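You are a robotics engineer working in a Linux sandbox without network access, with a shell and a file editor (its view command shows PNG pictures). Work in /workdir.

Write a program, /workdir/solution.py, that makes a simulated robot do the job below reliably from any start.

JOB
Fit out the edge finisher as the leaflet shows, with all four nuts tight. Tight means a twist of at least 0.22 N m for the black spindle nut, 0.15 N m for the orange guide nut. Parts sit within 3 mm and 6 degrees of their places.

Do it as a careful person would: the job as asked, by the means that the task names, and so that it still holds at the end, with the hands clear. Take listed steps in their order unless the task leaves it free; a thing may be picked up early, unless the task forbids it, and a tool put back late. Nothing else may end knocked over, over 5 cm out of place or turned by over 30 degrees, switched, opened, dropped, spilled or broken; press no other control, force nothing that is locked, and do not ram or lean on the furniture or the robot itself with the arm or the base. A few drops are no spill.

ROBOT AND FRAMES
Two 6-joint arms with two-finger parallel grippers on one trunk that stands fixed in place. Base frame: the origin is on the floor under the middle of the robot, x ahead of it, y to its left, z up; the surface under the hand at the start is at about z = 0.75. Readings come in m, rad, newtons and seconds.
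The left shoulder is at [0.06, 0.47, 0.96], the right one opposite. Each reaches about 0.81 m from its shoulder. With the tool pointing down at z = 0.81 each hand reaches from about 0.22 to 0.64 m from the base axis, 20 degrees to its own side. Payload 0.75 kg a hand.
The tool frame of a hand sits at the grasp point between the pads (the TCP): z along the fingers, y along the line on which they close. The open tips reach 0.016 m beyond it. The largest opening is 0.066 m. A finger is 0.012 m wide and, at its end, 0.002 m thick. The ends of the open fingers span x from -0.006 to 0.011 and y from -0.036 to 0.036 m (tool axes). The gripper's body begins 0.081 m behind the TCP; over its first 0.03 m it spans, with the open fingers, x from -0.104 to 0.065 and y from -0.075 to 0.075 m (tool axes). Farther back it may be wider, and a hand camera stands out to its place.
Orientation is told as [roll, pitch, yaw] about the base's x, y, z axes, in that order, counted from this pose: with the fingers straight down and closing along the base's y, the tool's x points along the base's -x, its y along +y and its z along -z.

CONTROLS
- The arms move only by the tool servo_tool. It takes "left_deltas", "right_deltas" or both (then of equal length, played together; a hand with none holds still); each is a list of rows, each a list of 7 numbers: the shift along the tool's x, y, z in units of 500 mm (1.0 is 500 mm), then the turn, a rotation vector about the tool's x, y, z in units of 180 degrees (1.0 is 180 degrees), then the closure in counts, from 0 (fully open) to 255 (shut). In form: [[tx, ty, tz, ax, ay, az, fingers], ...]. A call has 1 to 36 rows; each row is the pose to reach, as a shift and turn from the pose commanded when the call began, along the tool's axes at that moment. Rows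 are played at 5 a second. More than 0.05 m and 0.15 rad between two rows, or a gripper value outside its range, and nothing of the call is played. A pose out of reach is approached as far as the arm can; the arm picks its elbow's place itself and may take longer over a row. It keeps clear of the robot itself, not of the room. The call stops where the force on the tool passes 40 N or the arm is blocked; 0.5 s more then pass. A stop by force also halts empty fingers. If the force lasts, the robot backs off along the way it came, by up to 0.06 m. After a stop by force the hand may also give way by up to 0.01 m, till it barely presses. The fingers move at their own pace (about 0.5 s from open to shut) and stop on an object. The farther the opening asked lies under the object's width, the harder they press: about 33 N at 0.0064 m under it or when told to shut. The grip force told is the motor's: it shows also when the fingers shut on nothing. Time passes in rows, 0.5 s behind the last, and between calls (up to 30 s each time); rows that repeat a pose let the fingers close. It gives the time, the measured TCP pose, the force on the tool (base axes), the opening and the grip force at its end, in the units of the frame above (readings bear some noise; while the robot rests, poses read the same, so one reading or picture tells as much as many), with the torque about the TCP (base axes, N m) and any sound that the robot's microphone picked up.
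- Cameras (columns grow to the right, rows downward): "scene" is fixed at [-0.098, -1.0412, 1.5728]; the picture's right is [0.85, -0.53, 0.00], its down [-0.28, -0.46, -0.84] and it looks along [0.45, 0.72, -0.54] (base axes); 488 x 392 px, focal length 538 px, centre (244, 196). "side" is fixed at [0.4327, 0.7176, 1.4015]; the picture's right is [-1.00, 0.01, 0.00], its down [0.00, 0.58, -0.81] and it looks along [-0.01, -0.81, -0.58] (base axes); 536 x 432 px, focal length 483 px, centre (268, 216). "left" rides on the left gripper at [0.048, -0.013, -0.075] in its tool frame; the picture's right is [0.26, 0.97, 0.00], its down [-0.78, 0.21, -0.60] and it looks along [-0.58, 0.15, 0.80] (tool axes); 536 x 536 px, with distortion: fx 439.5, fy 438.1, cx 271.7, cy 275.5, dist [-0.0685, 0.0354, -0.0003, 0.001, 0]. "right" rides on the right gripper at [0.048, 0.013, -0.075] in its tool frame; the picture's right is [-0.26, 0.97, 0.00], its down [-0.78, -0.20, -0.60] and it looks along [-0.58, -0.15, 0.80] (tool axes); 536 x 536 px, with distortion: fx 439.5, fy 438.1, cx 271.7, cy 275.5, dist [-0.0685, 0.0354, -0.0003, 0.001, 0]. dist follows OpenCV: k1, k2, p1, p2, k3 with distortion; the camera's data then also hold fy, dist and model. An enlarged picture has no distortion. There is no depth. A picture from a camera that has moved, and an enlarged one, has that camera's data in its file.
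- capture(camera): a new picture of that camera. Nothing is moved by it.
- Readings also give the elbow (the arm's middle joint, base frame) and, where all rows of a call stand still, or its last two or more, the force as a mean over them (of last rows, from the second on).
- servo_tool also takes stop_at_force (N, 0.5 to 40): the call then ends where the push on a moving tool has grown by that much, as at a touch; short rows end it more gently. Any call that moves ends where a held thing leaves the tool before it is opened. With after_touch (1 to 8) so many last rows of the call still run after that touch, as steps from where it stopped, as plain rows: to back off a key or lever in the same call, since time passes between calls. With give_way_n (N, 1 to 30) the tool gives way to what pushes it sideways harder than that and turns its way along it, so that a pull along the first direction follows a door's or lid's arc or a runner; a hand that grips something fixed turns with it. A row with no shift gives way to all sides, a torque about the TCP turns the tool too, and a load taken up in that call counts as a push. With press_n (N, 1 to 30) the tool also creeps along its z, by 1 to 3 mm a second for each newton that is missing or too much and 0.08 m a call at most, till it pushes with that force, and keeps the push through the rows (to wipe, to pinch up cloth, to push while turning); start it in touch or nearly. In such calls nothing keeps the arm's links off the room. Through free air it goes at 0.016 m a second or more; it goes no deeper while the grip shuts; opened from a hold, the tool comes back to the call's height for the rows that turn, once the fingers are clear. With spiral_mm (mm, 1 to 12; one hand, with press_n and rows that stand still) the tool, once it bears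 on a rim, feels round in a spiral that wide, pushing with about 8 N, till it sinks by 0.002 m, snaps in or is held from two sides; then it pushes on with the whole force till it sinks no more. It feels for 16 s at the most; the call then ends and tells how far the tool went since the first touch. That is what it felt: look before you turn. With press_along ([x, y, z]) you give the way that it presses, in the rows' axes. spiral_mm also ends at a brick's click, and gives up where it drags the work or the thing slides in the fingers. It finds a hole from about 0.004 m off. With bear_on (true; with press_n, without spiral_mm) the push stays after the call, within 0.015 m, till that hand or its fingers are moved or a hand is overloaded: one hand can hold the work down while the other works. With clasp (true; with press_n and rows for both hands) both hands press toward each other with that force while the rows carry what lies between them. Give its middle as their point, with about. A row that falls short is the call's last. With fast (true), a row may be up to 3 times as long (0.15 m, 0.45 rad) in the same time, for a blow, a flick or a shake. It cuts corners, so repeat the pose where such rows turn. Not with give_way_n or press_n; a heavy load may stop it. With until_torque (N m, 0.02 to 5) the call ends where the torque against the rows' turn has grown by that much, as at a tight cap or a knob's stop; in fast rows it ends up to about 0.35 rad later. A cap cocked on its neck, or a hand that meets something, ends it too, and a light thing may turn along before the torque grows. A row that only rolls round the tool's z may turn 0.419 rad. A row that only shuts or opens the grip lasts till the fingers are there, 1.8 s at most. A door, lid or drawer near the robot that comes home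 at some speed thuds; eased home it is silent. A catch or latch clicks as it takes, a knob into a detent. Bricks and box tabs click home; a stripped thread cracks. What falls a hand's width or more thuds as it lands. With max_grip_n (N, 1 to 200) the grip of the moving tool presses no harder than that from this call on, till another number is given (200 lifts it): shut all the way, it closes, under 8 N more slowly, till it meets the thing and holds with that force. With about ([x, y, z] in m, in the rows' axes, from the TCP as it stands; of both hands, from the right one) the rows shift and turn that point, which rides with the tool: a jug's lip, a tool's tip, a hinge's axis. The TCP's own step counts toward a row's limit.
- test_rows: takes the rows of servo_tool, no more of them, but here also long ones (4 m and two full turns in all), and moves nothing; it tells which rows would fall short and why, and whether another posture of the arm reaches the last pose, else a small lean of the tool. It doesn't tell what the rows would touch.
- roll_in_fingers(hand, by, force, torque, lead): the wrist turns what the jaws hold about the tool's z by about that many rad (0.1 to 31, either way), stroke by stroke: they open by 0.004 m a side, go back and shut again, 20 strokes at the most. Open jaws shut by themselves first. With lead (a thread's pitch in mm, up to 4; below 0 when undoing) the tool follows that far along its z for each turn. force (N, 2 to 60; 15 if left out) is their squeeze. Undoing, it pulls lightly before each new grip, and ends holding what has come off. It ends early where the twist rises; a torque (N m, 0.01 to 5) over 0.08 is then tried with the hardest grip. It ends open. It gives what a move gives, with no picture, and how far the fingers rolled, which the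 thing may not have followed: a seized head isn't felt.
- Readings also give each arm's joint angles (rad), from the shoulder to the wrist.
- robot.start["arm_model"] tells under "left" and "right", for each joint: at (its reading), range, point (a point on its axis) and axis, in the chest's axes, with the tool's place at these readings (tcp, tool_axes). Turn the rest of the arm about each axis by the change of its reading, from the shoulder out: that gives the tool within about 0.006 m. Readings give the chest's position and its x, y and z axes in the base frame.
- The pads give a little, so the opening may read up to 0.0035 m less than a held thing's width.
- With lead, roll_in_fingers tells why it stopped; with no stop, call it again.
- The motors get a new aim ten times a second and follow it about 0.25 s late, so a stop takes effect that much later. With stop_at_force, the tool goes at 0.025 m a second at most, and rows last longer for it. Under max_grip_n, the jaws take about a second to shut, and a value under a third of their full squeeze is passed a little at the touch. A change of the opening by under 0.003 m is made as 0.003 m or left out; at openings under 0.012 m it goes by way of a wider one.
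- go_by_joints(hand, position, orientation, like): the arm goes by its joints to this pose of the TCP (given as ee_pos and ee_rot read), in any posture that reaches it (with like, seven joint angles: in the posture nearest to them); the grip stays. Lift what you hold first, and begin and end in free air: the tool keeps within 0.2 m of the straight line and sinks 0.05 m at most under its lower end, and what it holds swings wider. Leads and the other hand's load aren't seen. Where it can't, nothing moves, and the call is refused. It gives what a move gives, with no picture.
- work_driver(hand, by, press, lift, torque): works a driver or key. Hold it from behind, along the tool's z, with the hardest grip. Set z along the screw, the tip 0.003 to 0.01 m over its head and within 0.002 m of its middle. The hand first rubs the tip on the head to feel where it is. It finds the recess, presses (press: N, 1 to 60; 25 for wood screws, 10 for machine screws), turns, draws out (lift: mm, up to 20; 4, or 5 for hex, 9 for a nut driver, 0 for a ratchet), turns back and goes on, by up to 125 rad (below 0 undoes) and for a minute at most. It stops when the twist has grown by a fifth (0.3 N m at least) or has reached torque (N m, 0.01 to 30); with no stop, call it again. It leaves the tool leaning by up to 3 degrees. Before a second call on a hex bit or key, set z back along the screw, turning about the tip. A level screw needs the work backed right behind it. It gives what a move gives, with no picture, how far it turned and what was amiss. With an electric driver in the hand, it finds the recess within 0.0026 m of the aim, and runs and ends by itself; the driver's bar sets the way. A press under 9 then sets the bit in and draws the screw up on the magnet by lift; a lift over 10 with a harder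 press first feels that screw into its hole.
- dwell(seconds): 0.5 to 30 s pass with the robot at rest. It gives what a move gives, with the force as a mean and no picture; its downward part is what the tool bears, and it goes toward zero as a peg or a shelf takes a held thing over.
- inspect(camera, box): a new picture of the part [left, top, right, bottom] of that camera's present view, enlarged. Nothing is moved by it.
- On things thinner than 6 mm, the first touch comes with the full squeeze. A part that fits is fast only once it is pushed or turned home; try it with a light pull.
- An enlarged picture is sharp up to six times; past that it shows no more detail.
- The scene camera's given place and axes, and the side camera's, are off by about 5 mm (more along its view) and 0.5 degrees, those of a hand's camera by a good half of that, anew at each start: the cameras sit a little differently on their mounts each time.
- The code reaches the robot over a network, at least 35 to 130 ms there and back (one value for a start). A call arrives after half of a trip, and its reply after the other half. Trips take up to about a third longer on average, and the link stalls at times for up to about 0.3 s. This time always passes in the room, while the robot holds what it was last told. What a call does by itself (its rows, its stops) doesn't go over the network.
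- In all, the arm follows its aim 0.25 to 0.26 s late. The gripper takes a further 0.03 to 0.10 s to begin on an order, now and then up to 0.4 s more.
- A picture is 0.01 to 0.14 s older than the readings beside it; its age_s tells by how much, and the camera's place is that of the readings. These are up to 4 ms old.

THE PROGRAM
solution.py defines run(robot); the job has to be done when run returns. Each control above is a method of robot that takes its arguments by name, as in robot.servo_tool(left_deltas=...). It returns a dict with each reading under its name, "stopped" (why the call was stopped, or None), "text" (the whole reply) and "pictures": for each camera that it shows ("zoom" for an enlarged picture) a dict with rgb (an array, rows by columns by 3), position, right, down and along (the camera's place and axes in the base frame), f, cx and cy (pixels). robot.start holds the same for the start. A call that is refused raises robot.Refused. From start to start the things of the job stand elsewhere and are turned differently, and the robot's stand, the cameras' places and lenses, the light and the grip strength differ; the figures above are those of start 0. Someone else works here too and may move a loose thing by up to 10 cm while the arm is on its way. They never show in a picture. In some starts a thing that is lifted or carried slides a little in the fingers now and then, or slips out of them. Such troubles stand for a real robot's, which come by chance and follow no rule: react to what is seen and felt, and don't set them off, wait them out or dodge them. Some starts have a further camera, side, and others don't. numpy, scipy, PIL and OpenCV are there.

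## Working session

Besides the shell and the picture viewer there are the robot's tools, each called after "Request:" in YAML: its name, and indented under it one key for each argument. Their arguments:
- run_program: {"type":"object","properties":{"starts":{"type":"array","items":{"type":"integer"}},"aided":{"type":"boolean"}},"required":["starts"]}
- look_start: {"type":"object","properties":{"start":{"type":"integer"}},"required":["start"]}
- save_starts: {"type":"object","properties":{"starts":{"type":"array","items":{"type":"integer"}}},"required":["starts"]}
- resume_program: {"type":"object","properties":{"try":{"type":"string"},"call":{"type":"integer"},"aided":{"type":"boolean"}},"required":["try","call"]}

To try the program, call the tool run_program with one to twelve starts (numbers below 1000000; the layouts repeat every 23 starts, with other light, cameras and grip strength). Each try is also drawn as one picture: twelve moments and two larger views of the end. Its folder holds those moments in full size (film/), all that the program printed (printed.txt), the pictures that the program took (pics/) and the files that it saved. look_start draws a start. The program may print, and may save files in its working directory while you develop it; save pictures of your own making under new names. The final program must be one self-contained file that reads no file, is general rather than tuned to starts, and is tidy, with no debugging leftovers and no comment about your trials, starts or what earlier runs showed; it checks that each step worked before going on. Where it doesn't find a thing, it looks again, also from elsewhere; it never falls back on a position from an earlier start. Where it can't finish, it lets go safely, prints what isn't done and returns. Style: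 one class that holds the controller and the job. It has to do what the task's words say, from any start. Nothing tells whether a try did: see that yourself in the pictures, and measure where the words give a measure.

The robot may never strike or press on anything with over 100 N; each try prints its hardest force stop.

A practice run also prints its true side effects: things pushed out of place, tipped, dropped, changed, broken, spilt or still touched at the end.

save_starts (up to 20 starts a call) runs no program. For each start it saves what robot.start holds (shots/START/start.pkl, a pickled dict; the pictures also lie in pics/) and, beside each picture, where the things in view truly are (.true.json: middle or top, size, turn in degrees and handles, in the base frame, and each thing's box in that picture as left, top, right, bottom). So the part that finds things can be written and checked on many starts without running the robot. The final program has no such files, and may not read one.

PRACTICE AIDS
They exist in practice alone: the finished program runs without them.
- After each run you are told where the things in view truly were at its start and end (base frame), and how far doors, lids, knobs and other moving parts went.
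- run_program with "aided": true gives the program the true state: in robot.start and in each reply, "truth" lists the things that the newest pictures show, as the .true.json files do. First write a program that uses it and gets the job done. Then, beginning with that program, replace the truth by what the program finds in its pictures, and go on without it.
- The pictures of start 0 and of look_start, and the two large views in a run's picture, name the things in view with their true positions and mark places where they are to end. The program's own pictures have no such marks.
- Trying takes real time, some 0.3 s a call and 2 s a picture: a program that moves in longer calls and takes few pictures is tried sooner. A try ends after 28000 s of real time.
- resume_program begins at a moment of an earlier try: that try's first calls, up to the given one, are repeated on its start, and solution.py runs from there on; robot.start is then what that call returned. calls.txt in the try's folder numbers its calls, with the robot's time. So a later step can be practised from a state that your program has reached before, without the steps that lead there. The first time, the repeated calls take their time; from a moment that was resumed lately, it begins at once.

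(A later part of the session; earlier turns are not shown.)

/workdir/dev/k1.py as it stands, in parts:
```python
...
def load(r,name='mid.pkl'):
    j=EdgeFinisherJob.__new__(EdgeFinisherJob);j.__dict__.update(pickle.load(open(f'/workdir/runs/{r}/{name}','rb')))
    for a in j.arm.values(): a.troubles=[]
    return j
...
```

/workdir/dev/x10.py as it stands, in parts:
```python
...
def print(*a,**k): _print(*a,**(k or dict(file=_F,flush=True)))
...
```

```bash
cd /workdir; ls runs/053_start35 | grep -v '^o_\|^m_' | head -40; grep -n "guide" runs/053_start35/o.txt | head -5; awk '/SAVED mid12/{f=1} f' runs/053_start35/o.txt | cut -c1-190 | head -90
```

```text
calls.txt
film
film.png
log.pkl
mid.pkl
mid1.pkl
mid10.pkl
mid11.pkl
mid12.pkl
mid2.pkl
mid3.pkl
mid4.pkl
mid5.pkl
mid6.pkl
mid7.pkl
mid8.pkl
mid9.pkl
o.txt
pics
printed.txt
solution.py
state.pkl
311:#1066 PLAN guide left lean 0.40 z 4.8 from [-127.  -44.] yaw -1.34 w 32 c 5.9 to [-60.   0.   5.] yaw -1.57 c 6.6 
340:Setback: the guide does not sit well in the fingers.
352:#1244 STOCK missing [] weakest [('guide', 1.57), ('orange nut', 2.44), ('orange nut', 2.45)]
353:#1244 RESCUE drag guide right at [213. -99.] cost 11.1 lean 0.65 head 0.01 cant 0.00 [-116.  -31.    0.]
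356:Setback: there is no room to take the guide to where it is needed.
SAVED mid12.pkl at call 1066
#1066 PLAN guide left lean 0.40 z 4.8 from [-127.  -44.] yaw -1.34 w 32 c 5.9 to [-60.   0.   5.] yaw -1.57 c 6.6 
#1072    locate d [ 1.9 -1.3  0.1] [ 0.  -0.  -0.1] share 0.85 at [-128.3  -46.7  -51.9] tilt [-0.  0.] w 32.0 ([0.367, -0.084, 0.756], 103.0, 0)
#1078    see_hold d [-1.8  0.6  1.7] [ 0.  -0.2 -0.1] share 0.88 at [-128.5  -45.3  -27.1] tilt [0. 0.] w 23.0 ([0.368, -0.084, 0.78], 103.0, 0)
#1084    see_hold d [0.1 0.1 0. ] [-0.  -0.1 -0.1] share 0.85 at [-60.   -0.8  34.7] tilt [ 0.4 -0.1] w 23.0 ([0.436, -0.041, 0.842], 90.0, 0)
#1086    sight [0. 0. 0.] [0. 0. 0.]
#1095    sink left 0.5 in 4 F [-4.0, 4.0, 2.0] [-61.3  -0.2  19.1]
#1097    see_hold d [ 0.5 -0.1 -0.2] [-0.   0.1  0. ] share 0.86 at [-61.4  -0.7  18.9] tilt [ 0.4 -0.3] w 23.0 ([0.435, -0.041, 0.827], 90.0, 1)
#1104    !! force left [-17.2, 21.5, 9.8]
#1104    sink left 2.1 in 6 F [-17.0, 22.0, 10.0] [-59.8  -1.6   8.1]
#1104    let go at [-59.8  -1.6   8.1] tilt [ 0.5 -0.5] F [-17.0, 22.0, 10.0]
#1110    gauge d [-2.6 -0.4  7.9] [0.1 0.1 0. ] share 0.71 at [-60.2   2.6   7.9] tilt [-0.1 -0.1] w 34.3 ([0.436, -0.041, 0.816], 90.0, 0)
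#1118    see_hold d [ 0.8 -0.4  1.2] [-0.  -0.2 -0. ] share 0.85 at [-59.6  -0.1  32.6] tilt [-0.1  0.3] w 23.0 ([0.436, -0.04, 0.841], 90.0, 0)
#1122    see_hold d [ 0.1 -0.1  0.3] [-0.  -0.1  0. ] share 0.85 at [-60.4   0.3  33.6] tilt [-0.2 -0. ] w 23.0 ([0.435, -0.04, 0.841], 90.0, 0)
#1124    sight [0. 0. 0.] [0. 0. 0.]
#1134    sink left 0.6 in 7 F [4.0, -1.0, 7.0] [-58.7  -0.6  19.2]
#1136    see_hold d [-5.9  0.1 -0.2] [ 0.  -3.2  0.3] share 0.68 at [-58.6   5.3  18.8] tilt [-1.1  4.4] w 23.0 ([0.437, -0.04, 0.827], 91.0, 4)
#1141    see_hold d [ 6.1 -0.1 -0.3] [-0.  -0.2  0. ] share 0.84 at [-59.5  -6.1  34. ] tilt [-0.3  0.2] w 23.0 ([0.436, -0.046, 0.842], 90.0, 0)
#1143    sight [0. 0. 0.] [0. 0. 0.]
#1159    sink left -0.6 in 14 F [-3.0, 7.0, 8.0] [-56.6  -0.6  18. ]
#1161    see_hold d [-5.4  0.  -0.1] [ 0.  -3.4  0.7] share 0.68 at [-56.6   4.8  17.7] tilt [-1.1  5. ] w 23.0 ([0.439, -0.04, 0.826], 92.0, 5)
#1163    follow off settle [ 1.3 -1.1  6.4] q2 0.46
#1169    see_hold d [ 5.9 -0.2 -0.3] [-0.  -0.3 -0. ] share 0.83 at [-60.6  -5.3  35.5] tilt [-1.7  2.1] w 23.0 ([0.435, -0.045, 0.843], 90.0, 2)
#1171    sight [0. 0. 0.] [0. 0. 0.]
#1175    settle [ 1.3 -0.  -1.2] in 4 overtravel [-0. -0.  0.] [ -2.3   2.9 -19. ]
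#1175    sink left 11.2 in 0 F [-2.0, 2.0, -0.0] [-61.1  -1.5  29.8]
#1177    see_hold d [0.4 0.3 0.7] [-0.   0.1 -0. ] share 0.85 at [-60.8  -1.9  30.5] tilt [-0.1  0.1] w 23.0 ([0.435, -0.041, 0.838], 90.0, 1)
#1178    follow off move [-4.9 -8.2 15.9] q2 0.51
#1183    settle [ 0.1 -3.9  4.2] in 5 overtravel [1.8 4.3 1.6] [-20.3  12.2 -46.2]
#1185    see_hold d [2.4 0.1 0.8] [-0.  -9.2 -0.2] share 0.83 at [-59.8   1.5  30.2] tilt [0.3 8. ] w 23.0 ([0.437, -0.039, 0.838], 91.0, 8)
Setback: the guide does not sit well in the fingers.
#1186    follow off move [-3.4  1.8 -8.8] q2 0.49
#1187    !! force left [30.3, -3.8, -2.3]
#1187    follow off move [71.8 34.1  2.7] q2 0.87
Setback: the left arm did not get where it was sent (blocked).
#1188    !! short row 1 (row 1: the arm can't take that pose from this posture; short by 0.0 m and 0.087 rad)
#1189    follow off move [-72.9 -34.9   8.1] q2 0.84
Setback: the left arm did not get where it was sent (blocked).
#1195    gauge d [-0.8  9.3  9.1] [-0.6  0.1 -0.1] share 0.33 at [-69.1  -0.8   9.1] tilt [-0.6  0.1] w 46.0 ([0.37, -0.013, 0.799], 46.0, 13)
#1197    gauge d [-3.2  9.1 -3.3] [-0.2  0.2 -0.1] share 0.29 at [-68.9  -3.2  11.7] tilt [-0.2  0.2] w 46.0 ([0.37, -0.013, 0.799], 46.0, 13)
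#1199    gauge d [-0.   7.9 -4.9] [-0.1  0.  -0.1] share 0.19 at [-67.7  -0.   25.1] tilt [-0.1  0. ] w 46.0 ([0.37, -0.013, 0.799], 46.0, 13)
#1217    follow off move [  9.1 -14.2   0.4] q2 0.47
#1244 STOCK missing [] weakest [('guide', 1.57), ('orange nut', 2.44), ('orange nut', 2.45)]
#1244 RESCUE drag guide right at [213. -99.] cost 11.1 lean 0.65 head 0.01 cant 0.00 [-116.  -31.    0.]
#1248    locate d [7.9 9.1 0.6] [8.7 1.1 1.6] share 0.51 at [ 222.1 -107.2  -51.4] tilt [-8.7 -1.1] w 0.0 ([0.37, -0.013, 0.799], 46.0, 13)
#1248   now [array([ 222., -107.])]
Setback: there is no room to take the guide to where it is needed.
#1255    gauge d [0.4 9.1 8.8] [-0.2  0.1  0.2] share 0.28 at [-68.9   0.4   8.8] tilt [-0.2  0.1] w 8.2 ([0.37, -0.013, 0.799], 46.0, 13)
#1257    gauge d [-2.2  8.4  0.7] [-0.1  0.  -0.5] share 0.25 at [-68.2  -2.2  15.7] tilt [-0.1  0. ] w 8.2 ([0.37, -0.013, 0.799], 46.0, 13)
#1259    gauge d [-0.   8.7 -2.3] [-0.1  0.1 -0.1] share 0.20 at [-68.5  -0.   27.7] tilt [-0.1  0.1] w 8.2 ([0.37, -0.013, 0.799], 46.0, 13)
#1277    follow off move [  8.3 -14.9   0.1] q2 0.43
#1280    follow off move [-3.1  1.3  7.8] q2 0.48
#1304 STOCK missing [] weakest [('guide', 1.64), ('orange nut', 2.43), ('orange nut', 2.44)]
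Setback: there is no room to take the guide to where it is needed.
#1309    gauge d [1.5 9.4 6.5] [-0.4 -0.3 -0.1] share 0.31 at [-69.2   1.5   6.5] tilt [-0.4 -0.3] w 65.9 ([0.37, -0.013, 0.799], 46.0, 13)
#1311    gauge d [-3.6  9.2 -3.8] [-0.3 -0.  -0.1] share 0.29 at [-69.   -3.6  11.2] tilt [-0.3 -0. ] w 65.9 ([0.37, -0.013, 0.799], 46.0, 13)
#1313    gauge d [ 0.   7.8 -1.1] [-0.1  0.2 -0.1] share 0.18 at [-67.6   0.   28.9] tilt [-0.1  0.2] w 65.9 ([0.37, -0.013, 0.799], 46.0, 13)
#1331    follow off move [  8.6 -14.1  -1.2] q2 0.47
#1358 STOCK missing [] weakest [('guide', 1.59), ('orange nut', 2.44), ('orange nut', 2.45)]
Setback: there is no room to take the guide to where it is needed.
Stopped: the guide could not be fitted to the studs.
Not done: the guide on the studs.
Not done: the orange nut on the left stud.
Not done: the orange nut on the right stud.
follow errors mean [-0.05 -0.19  0.02] sd [4.84 2.77 1.83] 482
overtravel [[0.7, 1.5, 4.9, 6.1], [0.1, 2.2, 17.9, 53.2]]
```

```bash
cd /workdir; cat dev/mk.sh; ls dev | tr '\n' ' '; cat dev/hook*.py | head -120
```

```text
#!/bin/bash
cd /workdir; cat src/[0-8]*.py dev/hook.py "$@" > solution.py; python3 -m py_compile solution.py; date
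a1.pkl a1.py a2.pkl a2.py a3.py a4.py a5.py a6.py a7.py a8.py base.py chk.py closeups.py coarse.py cover.py d1.py d2.py d3.py d4.py dump.py e1.py e2.py e3.py e4.py e5.py e6.py e7.py e8.py e_tmp.py ed.py g1.py g2.py g3.py hook.py k1.py k2.py k3.py k4.py k5.py k6.py k7.py lag.py lag2.py lag3.py lag4.py lag5.py lag6.py m1.py m2.py m3.py m4.py mk.sh mont.py mpose.pkl off.py p1.py p2.py p3.py p4.py p5.py p6.py p7.py plot.py polar.py q1.py r1.py res.sh shape.py shape2.py st.py st2.py sw.py sw2.py t1.py t2.py t3.py t4.py t5.py t6.py t7.py tri.py trk.py verdict.py x1.py x10.py x11.py x12.py x13.py x14.py x15.py x16.py x17.py x2.py x3.py x4.py x5.py x6.py x7.py x8.py x9.py xlib.py 
import pickle, time, traceback
class Rec:
    def __init__(s,robot):
        s._r=robot; s.start=robot.start; s.Refused=robot.Refused; s.log=[('start',{},robot.start)]; s.truth=robot.start.get('truth')
    def __getattr__(s,n):
        def f(**kw):
            r=getattr(s._r,n)(**kw)
            if r.get('pictures') and 'truth' in r: s.truth=r['truth']
            s.log.append((n,kw,{k:v for k,v in r.items() if k not in ('pictures','truth')})); return r
        return f
_F=open('o.txt','w')
np.set_printoptions(linewidth=200,suppress=True,precision=2)
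def P(*a): print(*a,file=_F,flush=True)
BASE=0;RESUME=None;RESUME0='/workdir/runs/022_start4/log.pkl'
def run(robot):
    rec=Rec(robot)
    if RESUME:
        job=EdgeFinisherJob.__new__(EdgeFinisherJob);job.__dict__.update(pickle.load(open(RESUME,'rb')));job.robot=rec
        job.reading=robot.start if 'left_ee_pos' in robot.start else job.reading
        for h,a in job.arm.items():
            a.troubles=[]
            if not hasattr(a,'aim'):
                q=job.read_angles(h);sag,band=job.friction(a,q);a.lead=np.clip((a.lag-sag)/band,-1,1);a.aim=job.aim_for(a,q,a.lead);a.reviews=0
        rec.start=pickle.load(open(RESUME0,'rb'))[0][2];rec.truth=rec.start.get('truth')
    else: job=EdgeFinisherJob(rec)
    try: experiment(job,rec)
    except Exception: P(traceback.format_exc())
    if ERR: P('follow errors mean',np.mean(ERR,0)[:3],'sd',np.std(ERR,0)[:3],len(ERR))
    if OVT: P('overtravel',np.percentile(OVT,[50,90,99,100],axis=0).T.round(1).tolist())
    pickle.dump(rec.log,open('log.pkl','wb'))
    pickle.dump({k:v for k,v in job.__dict__.items() if k!='robot' and not callable(v)},open('state.pkl','wb'))
NAMES={'steel collar':'collar','sanding drum':'drum','grooved burnisher':'burnisher','brass spacer':'spacer','felt buff':'felt','strap guide':'guide','beeswax stick':'wax','little gum jar':'jar','black spindle nut':'black nut','orange guide nut':'orange nut'}
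def setup(j,hands=HANDS):
    for h in HANDS: j.park(h)
    j.find_machine();P('machine',j.machine[:3,3])
    for h in hands: j.learn_arm(h)
    P('machine',j.machine[:3,3],[round(s.misfit) for s in j.sightings])
def T0(rec,kind,near=None):
    c=[t for t in rec.start['truth'] if NAMES.get(t['name'])==kind]
    if near is not None: c.sort(key=lambda t:np.linalg.norm(np.array(t['centre'][:2])*1000-near))
    return np.array([c[0]['centre'][0]*1000,c[0]['centre'][1]*1000,TABLE])
def ST(j,h,tag=''):
    r=j.reading;t=j.tip_pose(h)
    P(tag,'#%d'%(len(j.robot.log)-1),'tip',t[:3,3],'F',r[h+'_ft_force'],'T',r[h+'_torque'],'w %.1f'%j.opening(h),'g',r[h+'_grasp_force'],r.get('stopped') or '',r.get('sound') or '')
def TR(rec,kind,near):
    c=[t for t in rec.truth if NAMES.get(t['name'])==kind]
    c.sort(key=lambda t:np.linalg.norm(np.array(t['centre'][:2])*1000-near[:2]))
    return (c[0]['centre'],c[0]['yaw'],c[0]['tilt']) if c else None
def overlay(j,view,rel,edges,name,scale=2):
    pts,tan,pol=edges(inverse(rel)[:3,3]);seen,px,n=j.project_edges(view,rel,pts,tan);ok=j.in_sight(view,seen,px)
    im=cv2.resize(view.rgb.astype('u1'),None,fx=scale,fy=scale,interpolation=cv2.INTER_CUBIC)
    for p in px[ok]: cv2.circle(im,tuple(((p+.5)*scale).astype(int).tolist()),1,(0,255,0),-1)
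    if name: cv2.imwrite(name,im[...,::-1])
    return im
def SAVE(j,name='mid.pkl'):
    pickle.dump({k:v for k,v in j.__dict__.items() if k!='robot'},open(name,'wb'));P('SAVED',name,'at call',BASE+len(j.robot.log)-1)
def TZ(j,h):
    return float(np.array(j.reading[h+'_torque'])@j.read_tool(h)[:3,2])
def tilt(p): return np.degrees(p[:2,2])
def trace(j):
    """log the main calls"""
    C=EdgeFinisherJob
    def wrapm(name,after):
        f=getattr(C,name)
        def g(s,*a,**k):
            n=len(s.robot.log);r=f(s,*a,**k);after(s,r,len(s.robot.log)-n,*a,**k);return r
        setattr(C,name,g)
    lean=lambda g:np.arctan2(g[0,2],-g[2,2])
    N=lambda s:'#%d'%(BASE+len(s.robot.log)-1)
    wrapm('plan',lambda s,p,n,kind,*a:P(N(s),'PLAN',kind,p.source.hand,'lean %.2f z %.1f'%(lean(p.source.grasp),p.source.grasp[2,3]),'from',p.source.place[:2,3].round(),'yaw %.2f w %.0f c %.1f'%(heading(p.source.place[:,0]),p.source.width,p.source.cost),'to',p.goal.place[:3,3].round(),'yaw %.2f c %.1f'%(heading(p.goal.place[:,0]),p.goal.cost),'' if p.final else 'RELAY'))
    wrapm('plan_strokes',lambda s,w,n,*a:P(N(s),'STROKES',w.hand,'lean %.1f'%lean(w.grasp),w.yaws[[0,-1]]))
    fp=C.fit_part
    def fit_part(s,view,kind,guess,*a,**k):
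        f=fp(s,view,kind,guess,*a,**k);s.lastfit=(view,f);return f
    C.fit_part=fit_part
    def meas(s,r,n,h,kind,guess,*a):
        import sys
        who=sys._getframe(2).f_code.co_name;d=difference(guess,r[0]);view,f=s.lastfit;s.lastfit=None;f.pose=inverse(view.camera)@r[0]
        m=inverse(s.machine)@r[0]
        P(N(s),'  ',who,'d',d[:3].round(1),np.degrees(d[3:]).round(1),'share %.2f'%r[1],'at',m[:3,3].round(1),'tilt',tilt(m).round(1),'w %.1f'%s.opening(h),TR(s.robot,kind,r[0][:3,3]) if s.robot.truth else '')
        if PICS and r[1]<.6: pickle.dump((view.picture,view.hand,view.camera,s.opening(h),s.machine,kind,inverse(view.camera)@guess,a,f.pose),open('m_%04d.pkl'%(BASE+len(s.robot.log)-1),'wb'))
        if PICS: overlay(s,view,f.pose,lambda e:s.part_edges(kind,e),'o_%04d.jpg'%(BASE+len(s.robot.log)-1),1)
    wrapm('measure',meas)
    wrapm('sight_machine',lambda s,m,n,h:P(N(s),'   sight',(apply(m,s.held_place(h)[:3,3])-apply(s.machine,s.held_place(h)[:3,3])).round(2),np.degrees(difference(s.machine,m)[3:]).round(2)))
    F=lambda s,h:np.round(s.reading[h+'_ft_force']).tolist()
    wrapm('sink',lambda s,r,n,h,*a,**k:P(N(s),'   sink left %.1f in %d'%(r,n),'F',F(s,h),s.held_place(h)[:3,3].round(1) if s.arm[h].held else ''))
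    se=C.settle
    def settle(s,h,*a,**k):
        n=len(s.robot.log);o=s.overtravel(h);r=se(s,h,*a,**k);n=len(s.robot.log)-n;o2=s.overtravel(h);OVT.append((np.linalg.norm(o),np.linalg.norm(o2-o)))
        if n>13 or VERB or np.linalg.norm(o2-o)>8: P(N(s),'   settle',r.round(1),'in',n,'overtravel',o.round(1),o2.round(1))
        return r
    C.settle=settle
    lg=C.let_go
    def let_go(s,h,w):
        P(N(s),'   let go at',s.held_place(h)[:3,3].round(1),'tilt',tilt(s.held_place(h)).round(1),'F',F(s,h));return lg(s,h,w)
    C.let_go=let_go
    cl=C.call
    def call(s,name,**k):
        r=cl(s,name,**k)
        for key in r:
            if 'out of reach' in key: P(N(s),'   !! short',r[key])
        if r.get('stopped') or r.get('sound'): P(N(s),'   !!',r.get('stopped'),r.get('sound'))
        if name=='servo_tool':
            for h in HANDS:
                if np.linalg.norm(r[h+'_ft_force'])>27: P(N(s),'   !! force',h,r[h+'_ft_force'])
        return r
    C.call=call
    fo=C.follow
    def follow(s,h,*a,**k):
        import sys
        who=sys._getframe(1).f_code.co_name;r=fo(s,h,*a,**k)
        e=(s.tip_pose(h)-s.within_reach(s.arm[h],a[0][-1]))[:3,3];ERR.append((*e,s.read_angles(h)[2],k.get('free',True)))
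        if np.abs(e).max()>6 and not r: P(N(s),'   follow off',who,e.round(1),'q2 %.2f'%s.read_angles(h)[2])
        if who in('stroke','start_thread'): P(N(s),'     ',who,'Tz %.2f'%TZ(s,h),'T',s.reading[h+'_torque'],'F',F(s,h),'yaw %.2f'%heading(-s.tip_pose(h)[:,0]),'w %.1f'%s.opening(h))
        return r
    C.follow=follow
    wrapm('take_stock',lambda s,r,n,v:P(N(s),'STOCK missing',r,'weakest',[(p.kind,round(float(p.score),2)) for p in sorted(s.loose,key=lambda p:p.score)[:3]]))
    def wrapr(name):
        rs=getattr(C,name)
```

```bash
cd /workdir; cat dev/mont.py | head -20; ls runs/053_start35/o_1[01]*.jpg | tail -22 | xargs -n1 basename | tr '\n' ' '; python3 - <<'E'
import cv2,numpy as np
names=['1084','1097','1110','1136','1161','1185']
ims=[cv2.resize(cv2.imread('runs/053_start35/o_%s.jpg'%n),(500,500)) for n in names]
cv2.imwrite('v/a.png',np.vstack([np.hstack(ims[:3]),np.hstack(ims[3:])]))
E
```

```text
import sys
from PIL import Image, ImageDraw
def mont(files,out='/workdir/v/a.png',cols=3,size=None,label=True):
    ims=[Image.open(f).convert('RGB') if isinstance(f,str) else Image.fromarray(f) for f in files]
    if size: ims=[i.resize((size,int(size*i.size[1]/i.size[0])),Image.LANCZOS) for i in ims]
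    w=max(i.size[0] for i in ims);h=max(i.size[1] for i in ims)
    W=Image.new('RGB',(w*min(cols,len(ims)),h*((len(ims)+cols-1)//cols)))
    for k,i in enumerate(ims):
        if label: ImageDraw.Draw(i).text((2,2),files[k].split('/')[-1] if isinstance(files[k],str) else str(k),fill=(0,255,0))
        W.paste(i,((k%cols)*w,(k//cols)*h))
    W.save(out)
if __name__=='__main__':
    mont(sys.argv[3:],cols=int(sys.argv[1]),size=int(sys.argv[2]) or None)
o_1009.jpg o_1023.jpg o_1037.jpg o_1050.jpg o_1060.jpg o_1072.jpg o_1078.jpg o_1084.jpg o_1097.jpg o_1110.jpg o_1118.jpg o_1122.jpg o_1136.jpg o_1141.jpg o_1161.jpg o_1169.jpg o_1177.jpg o_1185.jpg o_1195.jpg o_1197.jpg o_1199.jpg 
```

View /workdir/v/a.png

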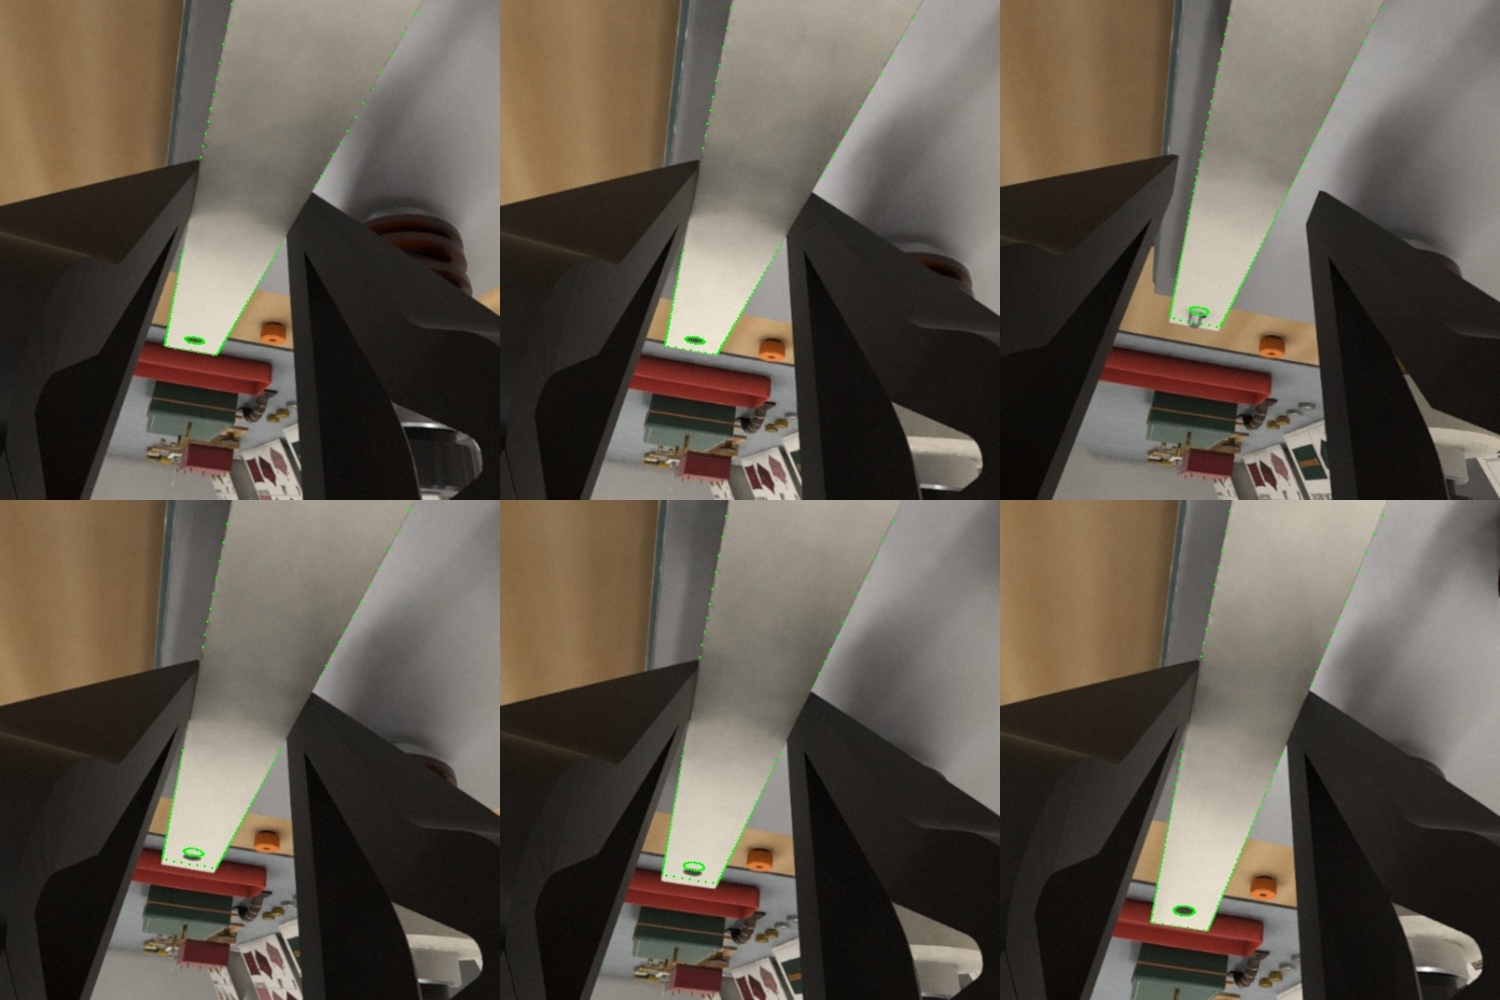

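```bash
cd /workdir; for d in runs/04[4-9]_* runs/05[013]_*; do [ -f $d/o.txt ] || continue; awk -v d=${d#runs/} '/PLAN guide/ && !/RELAY/{g=1; p=$4" "$6" c "$(NF)} g&&/sink left/{s=$0} g&&/let go at/{l=$0; getline; if ($0 ~ /gauge/) {sub(/.*let go at/,"",l); x=$0; sub(/.*gauge d/,"",x); sub(/share.*at/,"",x); sub(/tilt.*/,"",x); print d, p, l, x}; g=0}' $d/o.txt; done | cut -c1-190 | sed 's/  */ /g' | awk '/-6[0-2]\.|-5[7-9]\./' | head -70
```

```text
044_start0 studs lean c 0.4 [-59.9 0.7 0.3] tilt [0.6 0.5] F [-6.0, -7.0, 3.0] [-0.4 -0.3 1. ] [-0.5 0.2 0.2] [-59.5 -0.4 1. ] 
044_start11 studs lean c 0.3 [-60.2 -0.4 1.2] tilt [ 0.6 -0.4] F [0.0, -2.0, 2.0] [-0.1 -0.2 0.9] [1. 0.1 0.1] [-60. 0.1 0.9] 
044_start2 studs lean c 1.7 [-60.8 -0.3 1.2] tilt [-0.9 -1.3] F [3.0, 3.0, 4.0] [-0.4 0.8 0.8] [0. 0.3 0. ] [-60.6 -0.4 0.8] 
044_start3 studs lean c 2.2 [-59.6 0.2 1.8] tilt [0.5 0.7] F [-1.0, 3.0, 6.0] [-0.6 0.4 0.2] [-0.4 0.2 -0.3] [-60.2 -0.6 0.2] 
044_start5 studs lean c 0.3 [-59.5 -1. 1.8] tilt [ 0.7 -0.6] F [2.0, -4.0, 12.0] [1. 0.6 1.3] [1.4 0.2 0.1] [-59.2 -1. 1.3] 
044_start7 studs lean c 0.3 [-59.4 -1. 1.6] tilt [ 0.3 -0.1] F [-8.0, 7.0, 4.0] [0.4 0.5 0.8] [-0. -0.1 0.1] [-59.3 -0.4 0.8] 
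044_start9 studs lean c 1.6 [-59.9 1.1 1.8] tilt [-0.1 -0.5] F [-6.0, -6.0, 2.0] [ 0.8 -0.3 1.5] [-0.9 0.5 0.1] [-59.5 0.8 1.5] 
046_start1 studs lean c 0.4 [-59.9 0.1 1.6] tilt [-0.1 -0.5] F [-8.0, -7.0, 2.0] [-0.2 -0.2 1. ] [-0. 0.3 -0. ] [-59.6 -0.2 1. ] 
046_start10 studs lean c 4.5 [-60. 0.1 0.5] tilt [ 0. -0.1] F [5.0, -7.0, 6.0] [ 0.1 -0. 0.4] [0.3 0. 0.1] [-59.8 -0.1 0.4] 
046_start4 studs lean c 2.7 [-60.5 0.4 0.9] tilt [-0.1 -0.5] F [3.0, 5.0, 4.0] [-0.3 0.6 0.5] [-0. 0.2 0.2] [-60.4 -0.3 0.5] 
046_start5 studs lean c 0.3 [-59.7 -0.4 1.7] tilt [ 1.1 -1.2] F [-2.0, -2.0, 9.0] [0.7 0.3 1.3] [1.1 0.2 0.1] [-59.5 -0.7 1.3] 
046_start6 studs lean c 1.4 [-59.5 0.9 1.2] tilt [0.2 0.9] F [-2.0, -2.0, 5.0] [ 1. -0.6 1.1] [-0.3 0.3 -0.1] [-59.2 1. 1.1] 
047_start12 studs lean c 6.6 [-61.8 -1.5 6.7] tilt [-0.2 -4.6] F [4.0, -4.0, 3.0] [ 0.6 -1.8 0.1] [ 0.6 0.1 -0.1] [-61.6 -0.6 0.1] 
047_start14 studs lean c 0.3 [-59.6 -0.5 1.4] tilt [ 0.2 -0.1] F [-8.0, 10.0, 6.0] [0.5 0.4 1.1] [ 0.7 -0.1 0.1] [-59.4 -0.5 1.1] 
047_start17 studs lean c 0.3 [-60.4 -0. 1.3] tilt [-0.1 -0.6] F [-2.0, 0.0, 4.0] [-0.2 -0.6 0.5] [ 0.2 -0.1 0.1] [-60.4 0.2 0.5] 
047_start20 studs lean c 0.3 [-59.1 -1.9 1.5] tilt [ 0. -4.] F [1.0, -2.0, 4.0] [ 2.1 1.2 -1.3] [ 1.9 -0.2 -0. ] [-58.6 -2.1 -1.3] 
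047_start22 studs lean c 0.4 [-60.7 -0.7 1.5] tilt [0.3 0.7] F [-6.0, -9.0, 2.0] [-0.6 0.6 1.2] [-0.4 0.4 0.1] [-60.4 -0.6 1.2] 
050_start15 left 0.10 c 0.3 [-59.7 -0.8 1. ] tilt [ 0.3 -0.9] F [-9.0, 11.0, 4.0] [0.7 0.2 0.6] [ 0.6 -0.1 -0.1] [-59.6 -0.7 0.6] 
050_start16 left 0.10 c 0.3 [-60.6 -0.1 1.5] tilt [-0.2 -0. ] F [-5.0, 5.0, 1.0] [-0.8 -0.8 0.5] [ 0. 0.1 -0.1] [-60.6 0.8 0.5] 
050_start18 right -0.15 c 0.5 [-60.1 -0.1 0.8] tilt [0. 0.7] F [-0.0, 0.0, 2.0] [-0.5 0.1 0.3] [-0.3 0.4 0.1] [-59.9 -0.5 0.3] 
050_start21 left 0.10 c 0.3 [-60.4 0.6 1.2] tilt [ 0.7 -0.5] F [-3.0, 4.0, 2.0] [-0.5 -0.1 0.7] [0. 0.1 0.1] [-59.9 0.5 0.7] 
050_start8 left 0.10 c 0.3 [-59.7 -0.5 1.7] tilt [-0.4 -1.1] F [3.0, -4.0, 11.0] [0.8 0.4 1. ] [1. 0.1 0.1] [-59.4 -0.8 1. ] 
051_start23 right -0.15 c 0.4 [-59.4 1.5 1. ] tilt [0.3 0.8] F [-8.0, -9.0, 3.0] [ 1. -0.4 1.3] [-0.4 0.3 0. ] [-59.4 1. 1.3] 
051_start24 right -0.15 c 0.4 [-59.8 -0.3 1.1] tilt [0.3 0.8] F [3.0, 6.0, 9.0] [-0.2 0. 1.2] [-0. 0.4 -0.2] [-59.8 -0.2 1.2] 
051_start25 right 0.00 c 1.7 [-61.1 -0.3 1.6] tilt [1. 0.5] F [-6.0, -7.0, 2.0] [-0.8 1. 1.3] [-0.4 0.3 0.1] [-60.8 -0.8 1.3] 
051_start26 left 0.10 c 0.3 [-60.4 -0.4 1.1] tilt [ 0.9 -0.8] F [-3.0, 2.0, 4.0] [ 0.2 -0.2 0.6] [ 0. 0.2 -0.1] [-60. -0.2 0.6] 
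051_start27 right 0.00 c 2.7 [-59.3 1.2 8.6] tilt [-0.4 -0.9] F [6.0, 7.0, 13.0] [-5.7 -0.3 9.2] [-0.6 0.7 -0.1] [-59.5 -5.7 9.2] 
051_start28 left 0.10 c 0.3 [-59.2 -1.3 8.1] tilt [ 0.4 -0.5] F [-12.0, 15.0, 8.0] [ 0.4 -0.3 0.6] [ 0. -0.3 0.4] [-60.1 -0.4 0.6] 
051_start29 right 0.00 c 1.4 [-60.5 0.5 1.4] tilt [-1.1 -1.2] F [-6.0, -8.0, 2.0] [-0.4 0.4 1.3] [-0.5 0.4 -0.1] [-60.2 -0.4 1.3] 
051_start30 left 0.10 c 0.3 [-59. -1.9 4.4] tilt [ 0.4 -0.7] F [-3.0, 4.0, 20.0] [-0.6 0.8 4.4] [ 0. 1.4 -0.2] [-59. 0.6 4.4] 
051_start32 right 0.00 c 1.6 [-60.3 0.2 0.6] tilt [ 0.2 -0.2] F [5.0, 5.0, 3.0] [-0.3 0.3 1. ] [-0. 0.3 0.2] [-60.1 -0.3 1. ] 
051_start34 left 0.10 c 0.3 [-60.6 -0.5 8.1] tilt [-0.2 0.3] F [-4.0, 6.0, 22.0] [-4.8 -0.8 8.7] [0.1 0. 0. ] [-60.6 4.8 8.7] 
051_start42 left 0.30 c 3.7 [-58.5 -1.1 8.5] tilt [-0.6 0.2] F [-13.0, 13.0, 8.0] [-3. 0.7 8.6] [ 0. 0.2 -0. ] [-59.1 3. 8.6] 
053_start35 left 0.40 c 6.6 [-59.8 -1.6 8.1] tilt [ 0.5 -0.5] F [-17.0, 22.0, 10.0] [-2.6 -0.4 7.9] [0.1 0.1 0. ] [-60.2 2.6 7.9] 
053_start40 left 0.10 c 0.3 [-59.8 -1.1 1.8] tilt [ 0.6 -0.8] F [-6.0, 8.0, 2.0] [ 0.9 -0.2 0.5] [ 0.7 -0.1 -0.1] [-60. -0.9 0.5] 
```

```bash
cd /workdir; ls v | head -80 | tr '\n' ' '; cat src/30_parts.py
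```

```text
a.png scene.png side.png 
    # ----------------------------------------------------------------------------------------- parts

    @staticmethod
    def part_edges(kind, eye):
        """The edges of a part that show from this place in its frame."""
        shape, middle = PARTS[kind], np.zeros(2)
        if kind in ("wax", "guide"):
            half = (shape.face + (GUIDE_HALF_LENGTH - shape.radius) * (kind == "guide"), shape.face)
            edges = sum(box_outline(eye, middle, half, 0.3, shape.height - shape.drop, 3 if kind == "guide" else 1.5), [])
            edges += [arc((side * GUIDE_HOLE, 0), shape.mouth, shape.height, 0, 2 * np.pi, 24)
                      for side in (1, -1) if kind == "guide"]
            return gather([(edge, 0) for edge in edges])
        edges = [arc(middle, shape.face, shape.height, 0, 2 * np.pi, 60)]
        bevels = [(shape.rim, shape.drop, 1, 60)] if shape.rim else []
        if shape.mouth:
            edges.append(arc(middle, shape.mouth, shape.height, 0, 2 * np.pi, 30))
            bevels.append((shape.mouth - 0.6, 0.6, -1, 30))
        for radius, drop, sense, count in bevels:
            points, tangents = arc(middle, radius, shape.height - drop, 0, 2 * np.pi, count)
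            shows = ((sense * np.cross(tangents, UP) + UP) * (eye - points)).sum(1) > 0
            edges.append((points[shows], tangents[shows]))
        if shape.height > 17:
            foot, first, _, second = cylinder_outline(eye, middle, shape.radius, shape.drop, shape.height - 3, 12)
            edges += [foot, first, second]
        return gather([(edge, 0) for edge in edges])

    def fit_part(self, view, kind, guess, spread, reach, depth=0.0, squashed=1.0):
        """Fit a part to a picture, after a search this far to its sides and along the line of sight, and over its turns."""
        def edges(eye):
            points, tangents, polarity = self.part_edges(kind, eye)
            shows = ~behind_machine(apply(camera @ guess, points) + 2 * UP, camera[:3, 3])
            return points[shows] * (1, squashed, 1), tangents[shows] * (1, squashed, 1), polarity[shows]

        camera, top = inverse(self.machine) @ view.camera, UP * PARTS[kind].height
        if len(edges(inverse(guess)[:3, 3])[0]) < 20:
            return SimpleNamespace(pose=guess, support=0.0, share=0.0)
        scale, eye = view.picture["f"] / guess[2, 3], inverse(guess)[:3, 3] - top
        step = max(1.5 / scale, reach / 18)
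        contrasts, starts = self.contrasts(view, 0.7 * step * scale), []
        for tilt in lattice(np.multiply(spread[3:], (1.6, 1.6, 4 * (kind == "wax"))), (0.08, 0.08, 0.2)):
            for nearer in lattice([depth], 2.0):
                tilted = guess @ pose(turn(tilt), top - turn(tilt) @ top + nearer * eye / np.linalg.norm(eye))
                shifts = lattice((reach, reach, 0), step)
                scores = self.seek(view, contrasts, edges, tilted, shifts)
                starts.append((scores.max(), tilted @ pose(None, shifts[scores.argmax()])))
        starts.sort(key=lambda start: -start[0])
        return max((self.fit_edges(view, edges, guess, spread, 5, start) for _, start in starts[:8]), key=lambda fit: fit.support)
```

```bash
cd /workdir/dev; cat k1.py | head -30; cat > /tmp/a.py <<'E'
import pickle,numpy as np
np.set_printoptions(linewidth=200,suppress=True,precision=3)
L=pickle.load(open('/workdir/runs/053_start35/log.pkl','rb'))
for i in list(range(1098,1105))+list(range(1160,1190)):
    n,k,r=L[i]
    if n!='servo_tool': continue
    d=k.get('left_deltas')
    print(i,len(d),np.round(np.array(d[-1][:3])*500,1),np.round(np.array(d[-1][3:6])*180,1),'pos',np.array(r['left_ee_pos'])*1000,'q',np.array(r['left_joint angles'])[[0,1,3,4,5,6]],'F',r['left_ft_force'],[ (x,r[x]) for x in r if 'reach' in x or 'short' in x],r['stopped'] or '')
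print(L[1175][2]['text'])
E
python3 /tmp/a.py
```

```text
from off import *
CASES={8:('043_start8','orange nut',(112,-93)),13:('047_start13','collar',(105,-44)),15:('047_start15','spacer',(102,-40)),16:('047_start16','collar',(101,-15)),18:('047_start18','collar',(104,-57)),21:('047_start21','spacer',(109,-8)),19:('047_start19','drum',(109,95))}
def load(r,name='mid.pkl'):
    j=EdgeFinisherJob.__new__(EdgeFinisherJob);j.__dict__.update(pickle.load(open(f'/workdir/runs/{r}/{name}','rb')))
    for a in j.arm.values(): a.troubles=[]
    return j
def case(n):
    r,kind,w=CASES[n];j=load(r)
    return j,min([q for q in j.loose if q.kind==kind],key=lambda q:np.linalg.norm(q.place[:2,3]-w))
def draw(j,tag=''):
    im=cv2.applyColorMap(np.clip(30*np.sqrt(j.relief()+PLATE_HEIGHT),0,255).astype('u1')[::-1,::-1],cv2.COLORMAP_JET)[120:700]
    im=cv2.resize(im,None,fx=.52,fy=.52,interpolation=cv2.INTER_AREA);cv2.putText(im,tag,(5,20),0,.6,(255,255,255),2);return im
if __name__=='__main__':
    ims=[]
    for n in CASES:
        j,p=case(n);ims.append(draw(j,'%d %s'%(n,j.machine[:2,3].round())))
        print(n,p.kind,p.place[:2,3].round(),'yaw %.2f'%heading(j.machine[:,0]),[(q.kind,q.place[:2,3].round().tolist()) for q in j.loose if q is not p and q.place[0,3]>60],[(q.place[:2,3].round(),round(heading(q.place[:,0]),2)) for q in j.loose if q.kind=='guide'])
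    while len(ims)%3: ims.append(0*ims[0])
    cv2.imwrite('/workdir/v/a.png',np.vstack([np.hstack(ims[i:i+3]) for i in range(0,len(ims),3)]))
1098 2 [5.7 3.6 6.1] [ 0.2  0.2 -0.3] pos [437.7 -37.2 828.5] q [ 0.866  1.018  0.717  0.227  1.166 -0.799] F [-9.4, 9.8, 0.0] [] 
1099 2 [-1.7  0.5 -0.6] [0. 0. 0.] pos [438.1 -37.8 828.7] q [ 0.866  1.026  0.7    0.227  1.178 -0.796] F [-10.9, 11.3, -0.5] [] 
1100 2 [0.6 0.5 2.5] [0. 0. 0.] pos [438.5 -38.4 826.4] q [ 0.866  1.033  0.693  0.227  1.178 -0.798] F [-11.1, 12.2, 1.1] [] 
1101 2 [ 1.2 -2.   3.1] [0. 0. 0.] pos [438.5 -38.6 825.5] q [ 0.866  1.031  0.7    0.227  1.169 -0.799] F [1.7, -1.8, 4.7] [] 
1102 2 [-0.   1.2  3.9] [0. 0. 0.] pos [438.8 -38.8 825.1] q [ 0.866  1.035  0.696  0.227  1.171 -0.799] F [-12.5, 14.0, 5.8] [] 
1103 2 [0.3 0.2 2. ] [0. 0. 0.] pos [438.9 -38.9 825.1] q [ 0.866  1.035  0.695  0.227  1.171 -0.799] F [-13.3, 17.7, 7.2] [] 
1104 2 [1.2 1.2 1.7] [0. 0. 0.] pos [439.  -39.  825.1] q [ 0.866  1.037  0.691  0.227  1.175 -0.799] F [-17.2, 21.5, 9.8] [] 
1162 2 [-13.6   7.3 -39.2] [-1.6 -1.8 -0.7] pos [442.  -34.6 841.8] q [ 0.869  1.018  0.668  0.182  1.218 -0.757] F [-1.5, 1.5, -5.2] [] 
1163 5 [-2.4 -9.5 -9. ] [1.4 5.  1.3] pos [435.1 -34.4 857.2] q [ 0.89   1.084  0.473  0.133  1.408 -0.726] F [0.6, -1.3, -4.3] [] 
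1164 3 [12.8 -5.4 32.5] [ 2.   2.4 -0.3] pos [433.5 -32.5 847.4] q [ 0.892  1.08   0.51   0.129  1.386 -0.728] F [-4.1, 6.5, 1.2] [] 
1165 3 [-11.3   4.  -32. ] [-1.9 -2.3  0.4] pos [434.3 -33.6 851. ] q [ 0.892  1.089  0.482  0.127  1.403 -0.728] F [5.4, -5.2, -2.9] [] 
1166 2 [ 4.5  3.5 16.5] [0. 0. 0.] pos [438.  -36.2 852.3] q [ 0.89   1.089  0.48   0.127  1.382 -0.731] F [1.4, -1.2, 0.0] [] 
1167 2 [-1.  -2.8 10.6] [0. 0. 0.] pos [438.8 -39.8 852.8] q [ 0.892  1.086  0.487  0.127  1.36  -0.731] F [0.5, 0.2, 0.9] [] 
1172 3 [11.7 -0.6  3.6] [ 1.6  2.3 -0.6] pos [436.4 -31.5 847.3] q [ 0.887  1.098  0.476  0.129  1.405 -0.731] F [-8.6, 9.7, -1.1] [] 
1173 2 [ 1.8 -1.9  4.5] [0.3 0.4 0. ] pos [436.8 -30.4 845.9] q [ 0.887  1.094  0.487  0.124  1.4   -0.733] F [0.2, -0.7, 1.1] [] 
1174 2 [-3.8 -0.5 -4.2] [-0.2 -0.5  0.1] pos [437.4 -31.7 847.1] q [ 0.887  1.115  0.442  0.126  1.426 -0.731] F [-7.1, 8.1, -1.3] [] 
1175 2 [-3.6  2.2  1.8] [0. 0. 0.] pos [439.4 -36.9 847.2] q [ 0.888  1.204  0.264  0.127  1.51  -0.719] F [-1.5, 1.9, -0.3] [] 
1178 3 [ -4.6  -2.4 -34.5] [-1.1 -1.6  0.9] pos [429.5 -39.1 871.2] q [ 0.899  1.045  0.506  0.14   1.393 -0.77 ] F [-1.9, 2.0, -3.2] [] 
1179 4 [12.9  3.2 29.2] [ 1.   1.9 -1.5] pos [436.8 -30.7 853. ] q [ 0.885  1.091  0.473  0.129  1.417 -0.731] F [-4.1, 2.6, 2.0] [] 
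1180 2 [ -7.5   2.4 -23.2] [-1.5 -1.7  0.4] pos [435.8 -30.7 851.5] q [ 0.887  1.08   0.499  0.129  1.398 -0.731] F [9.3, -12.9, -1.0] [] 
1181 2 [ 8.2 -2.9 23.1] [ 1.5  1.7 -0.3] pos [437.8 -30.2 852.8] q [ 0.885  1.08   0.494  0.127  1.398 -0.73 ] F [2.2, -2.6, 3.5] [] 
1182 2 [-5.  -0.5  2.7] [0. 0. 0.] pos [440.5 -30.2 844.2] q [ 0.881  1.164  0.353  0.124  1.478 -0.705] F [1.2, 0.6, 4.3] [] 
1183 2 [-6.5 -2.3 -2.7] [0. 0. 0.] pos [440.8 -31.4 847.1] q [ 0.885  1.206  0.257  0.115  1.531 -0.696] F [-3.7, 9.1, 0.1] [] 
1186 3 [  5.7  -3.2 -58.1] [-1.  -0.1 -0.8] pos [429.3 -20.  877.1] q [ 0.89   1.033  0.497  0.108  1.484 -0.721] F [-3.1, 3.3, -10.4] [] 
1187 6 [ -24.7 -127.1   54.4] [-0.5  6.8  1.1] pos [375.4 -18.9 838.6] q [ 1.011  0.906  0.867 -0.04   1.293 -0.572] F [30.3, -3.8, -2.3] [] 
1188 2 [0. 0. 0.] [0. 0. 0.] pos [379.  -20.5 839.3] q [ 1.012  0.909  0.86  -0.059  1.285 -0.635] F [-2.1, 3.3, -0.9] [('left hand out of reach, approached as far as the arm can', "row 1 (row 1: the arm can't take that pose from this posture; short by 0.0 m and 0.087 rad)")] 
1189 2 [ -3.9   4.5 -26.5] [-0.9 -1.2 -0.1] pos [307.2 -55.  858.2] q [ 1.154  0.885  0.843 -0.07   1.344 -0.489] F [1.7, -0.1, -4.1] [] 
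time_s: 1677.1
left_ee_pos: [0.4394, -0.0369, 0.8472]
left_ee_rot: [0.014, -0.208, -1.611]
left_ft_force: [-1.5, 1.9, -0.3]
left_torque: [-0.09, -0.08, 0.01]
left_grip_width: 0.023
left_grasp_force: 25.6
left_joint angles: [0.888, 1.204, 0.0, 0.264, 0.127, 1.51, -0.719]
left_elbow: [0.25, 0.2359, 1.0121]
right_ee_pos: [0.2683, -0.4678, 1.0354]
right_ee_rot: [0.016, 0.058, 0.037]
right_ft_force: [0.8, 0.3, 1.3]
right_torque: [0.02, 0.02, -0.02]
right_grip_width: 0.046
right_grasp_force: 0.0
right_joint angles: [-0.003, -0.459, 0.0, 2.098, 0.014, 1.56, -0.04]
right_elbow: [-0.0199, -0.4701, 1.255]
left joints allow a turn about the tool's z of: [2.269, -3.665]
chest position: [0.0, -0.0, 0.9599]
chest axes: [[1.0, 0.0, 0.0], [0.0, 1.0, 0.0], [0.0, 0.0, 1.0]]
```

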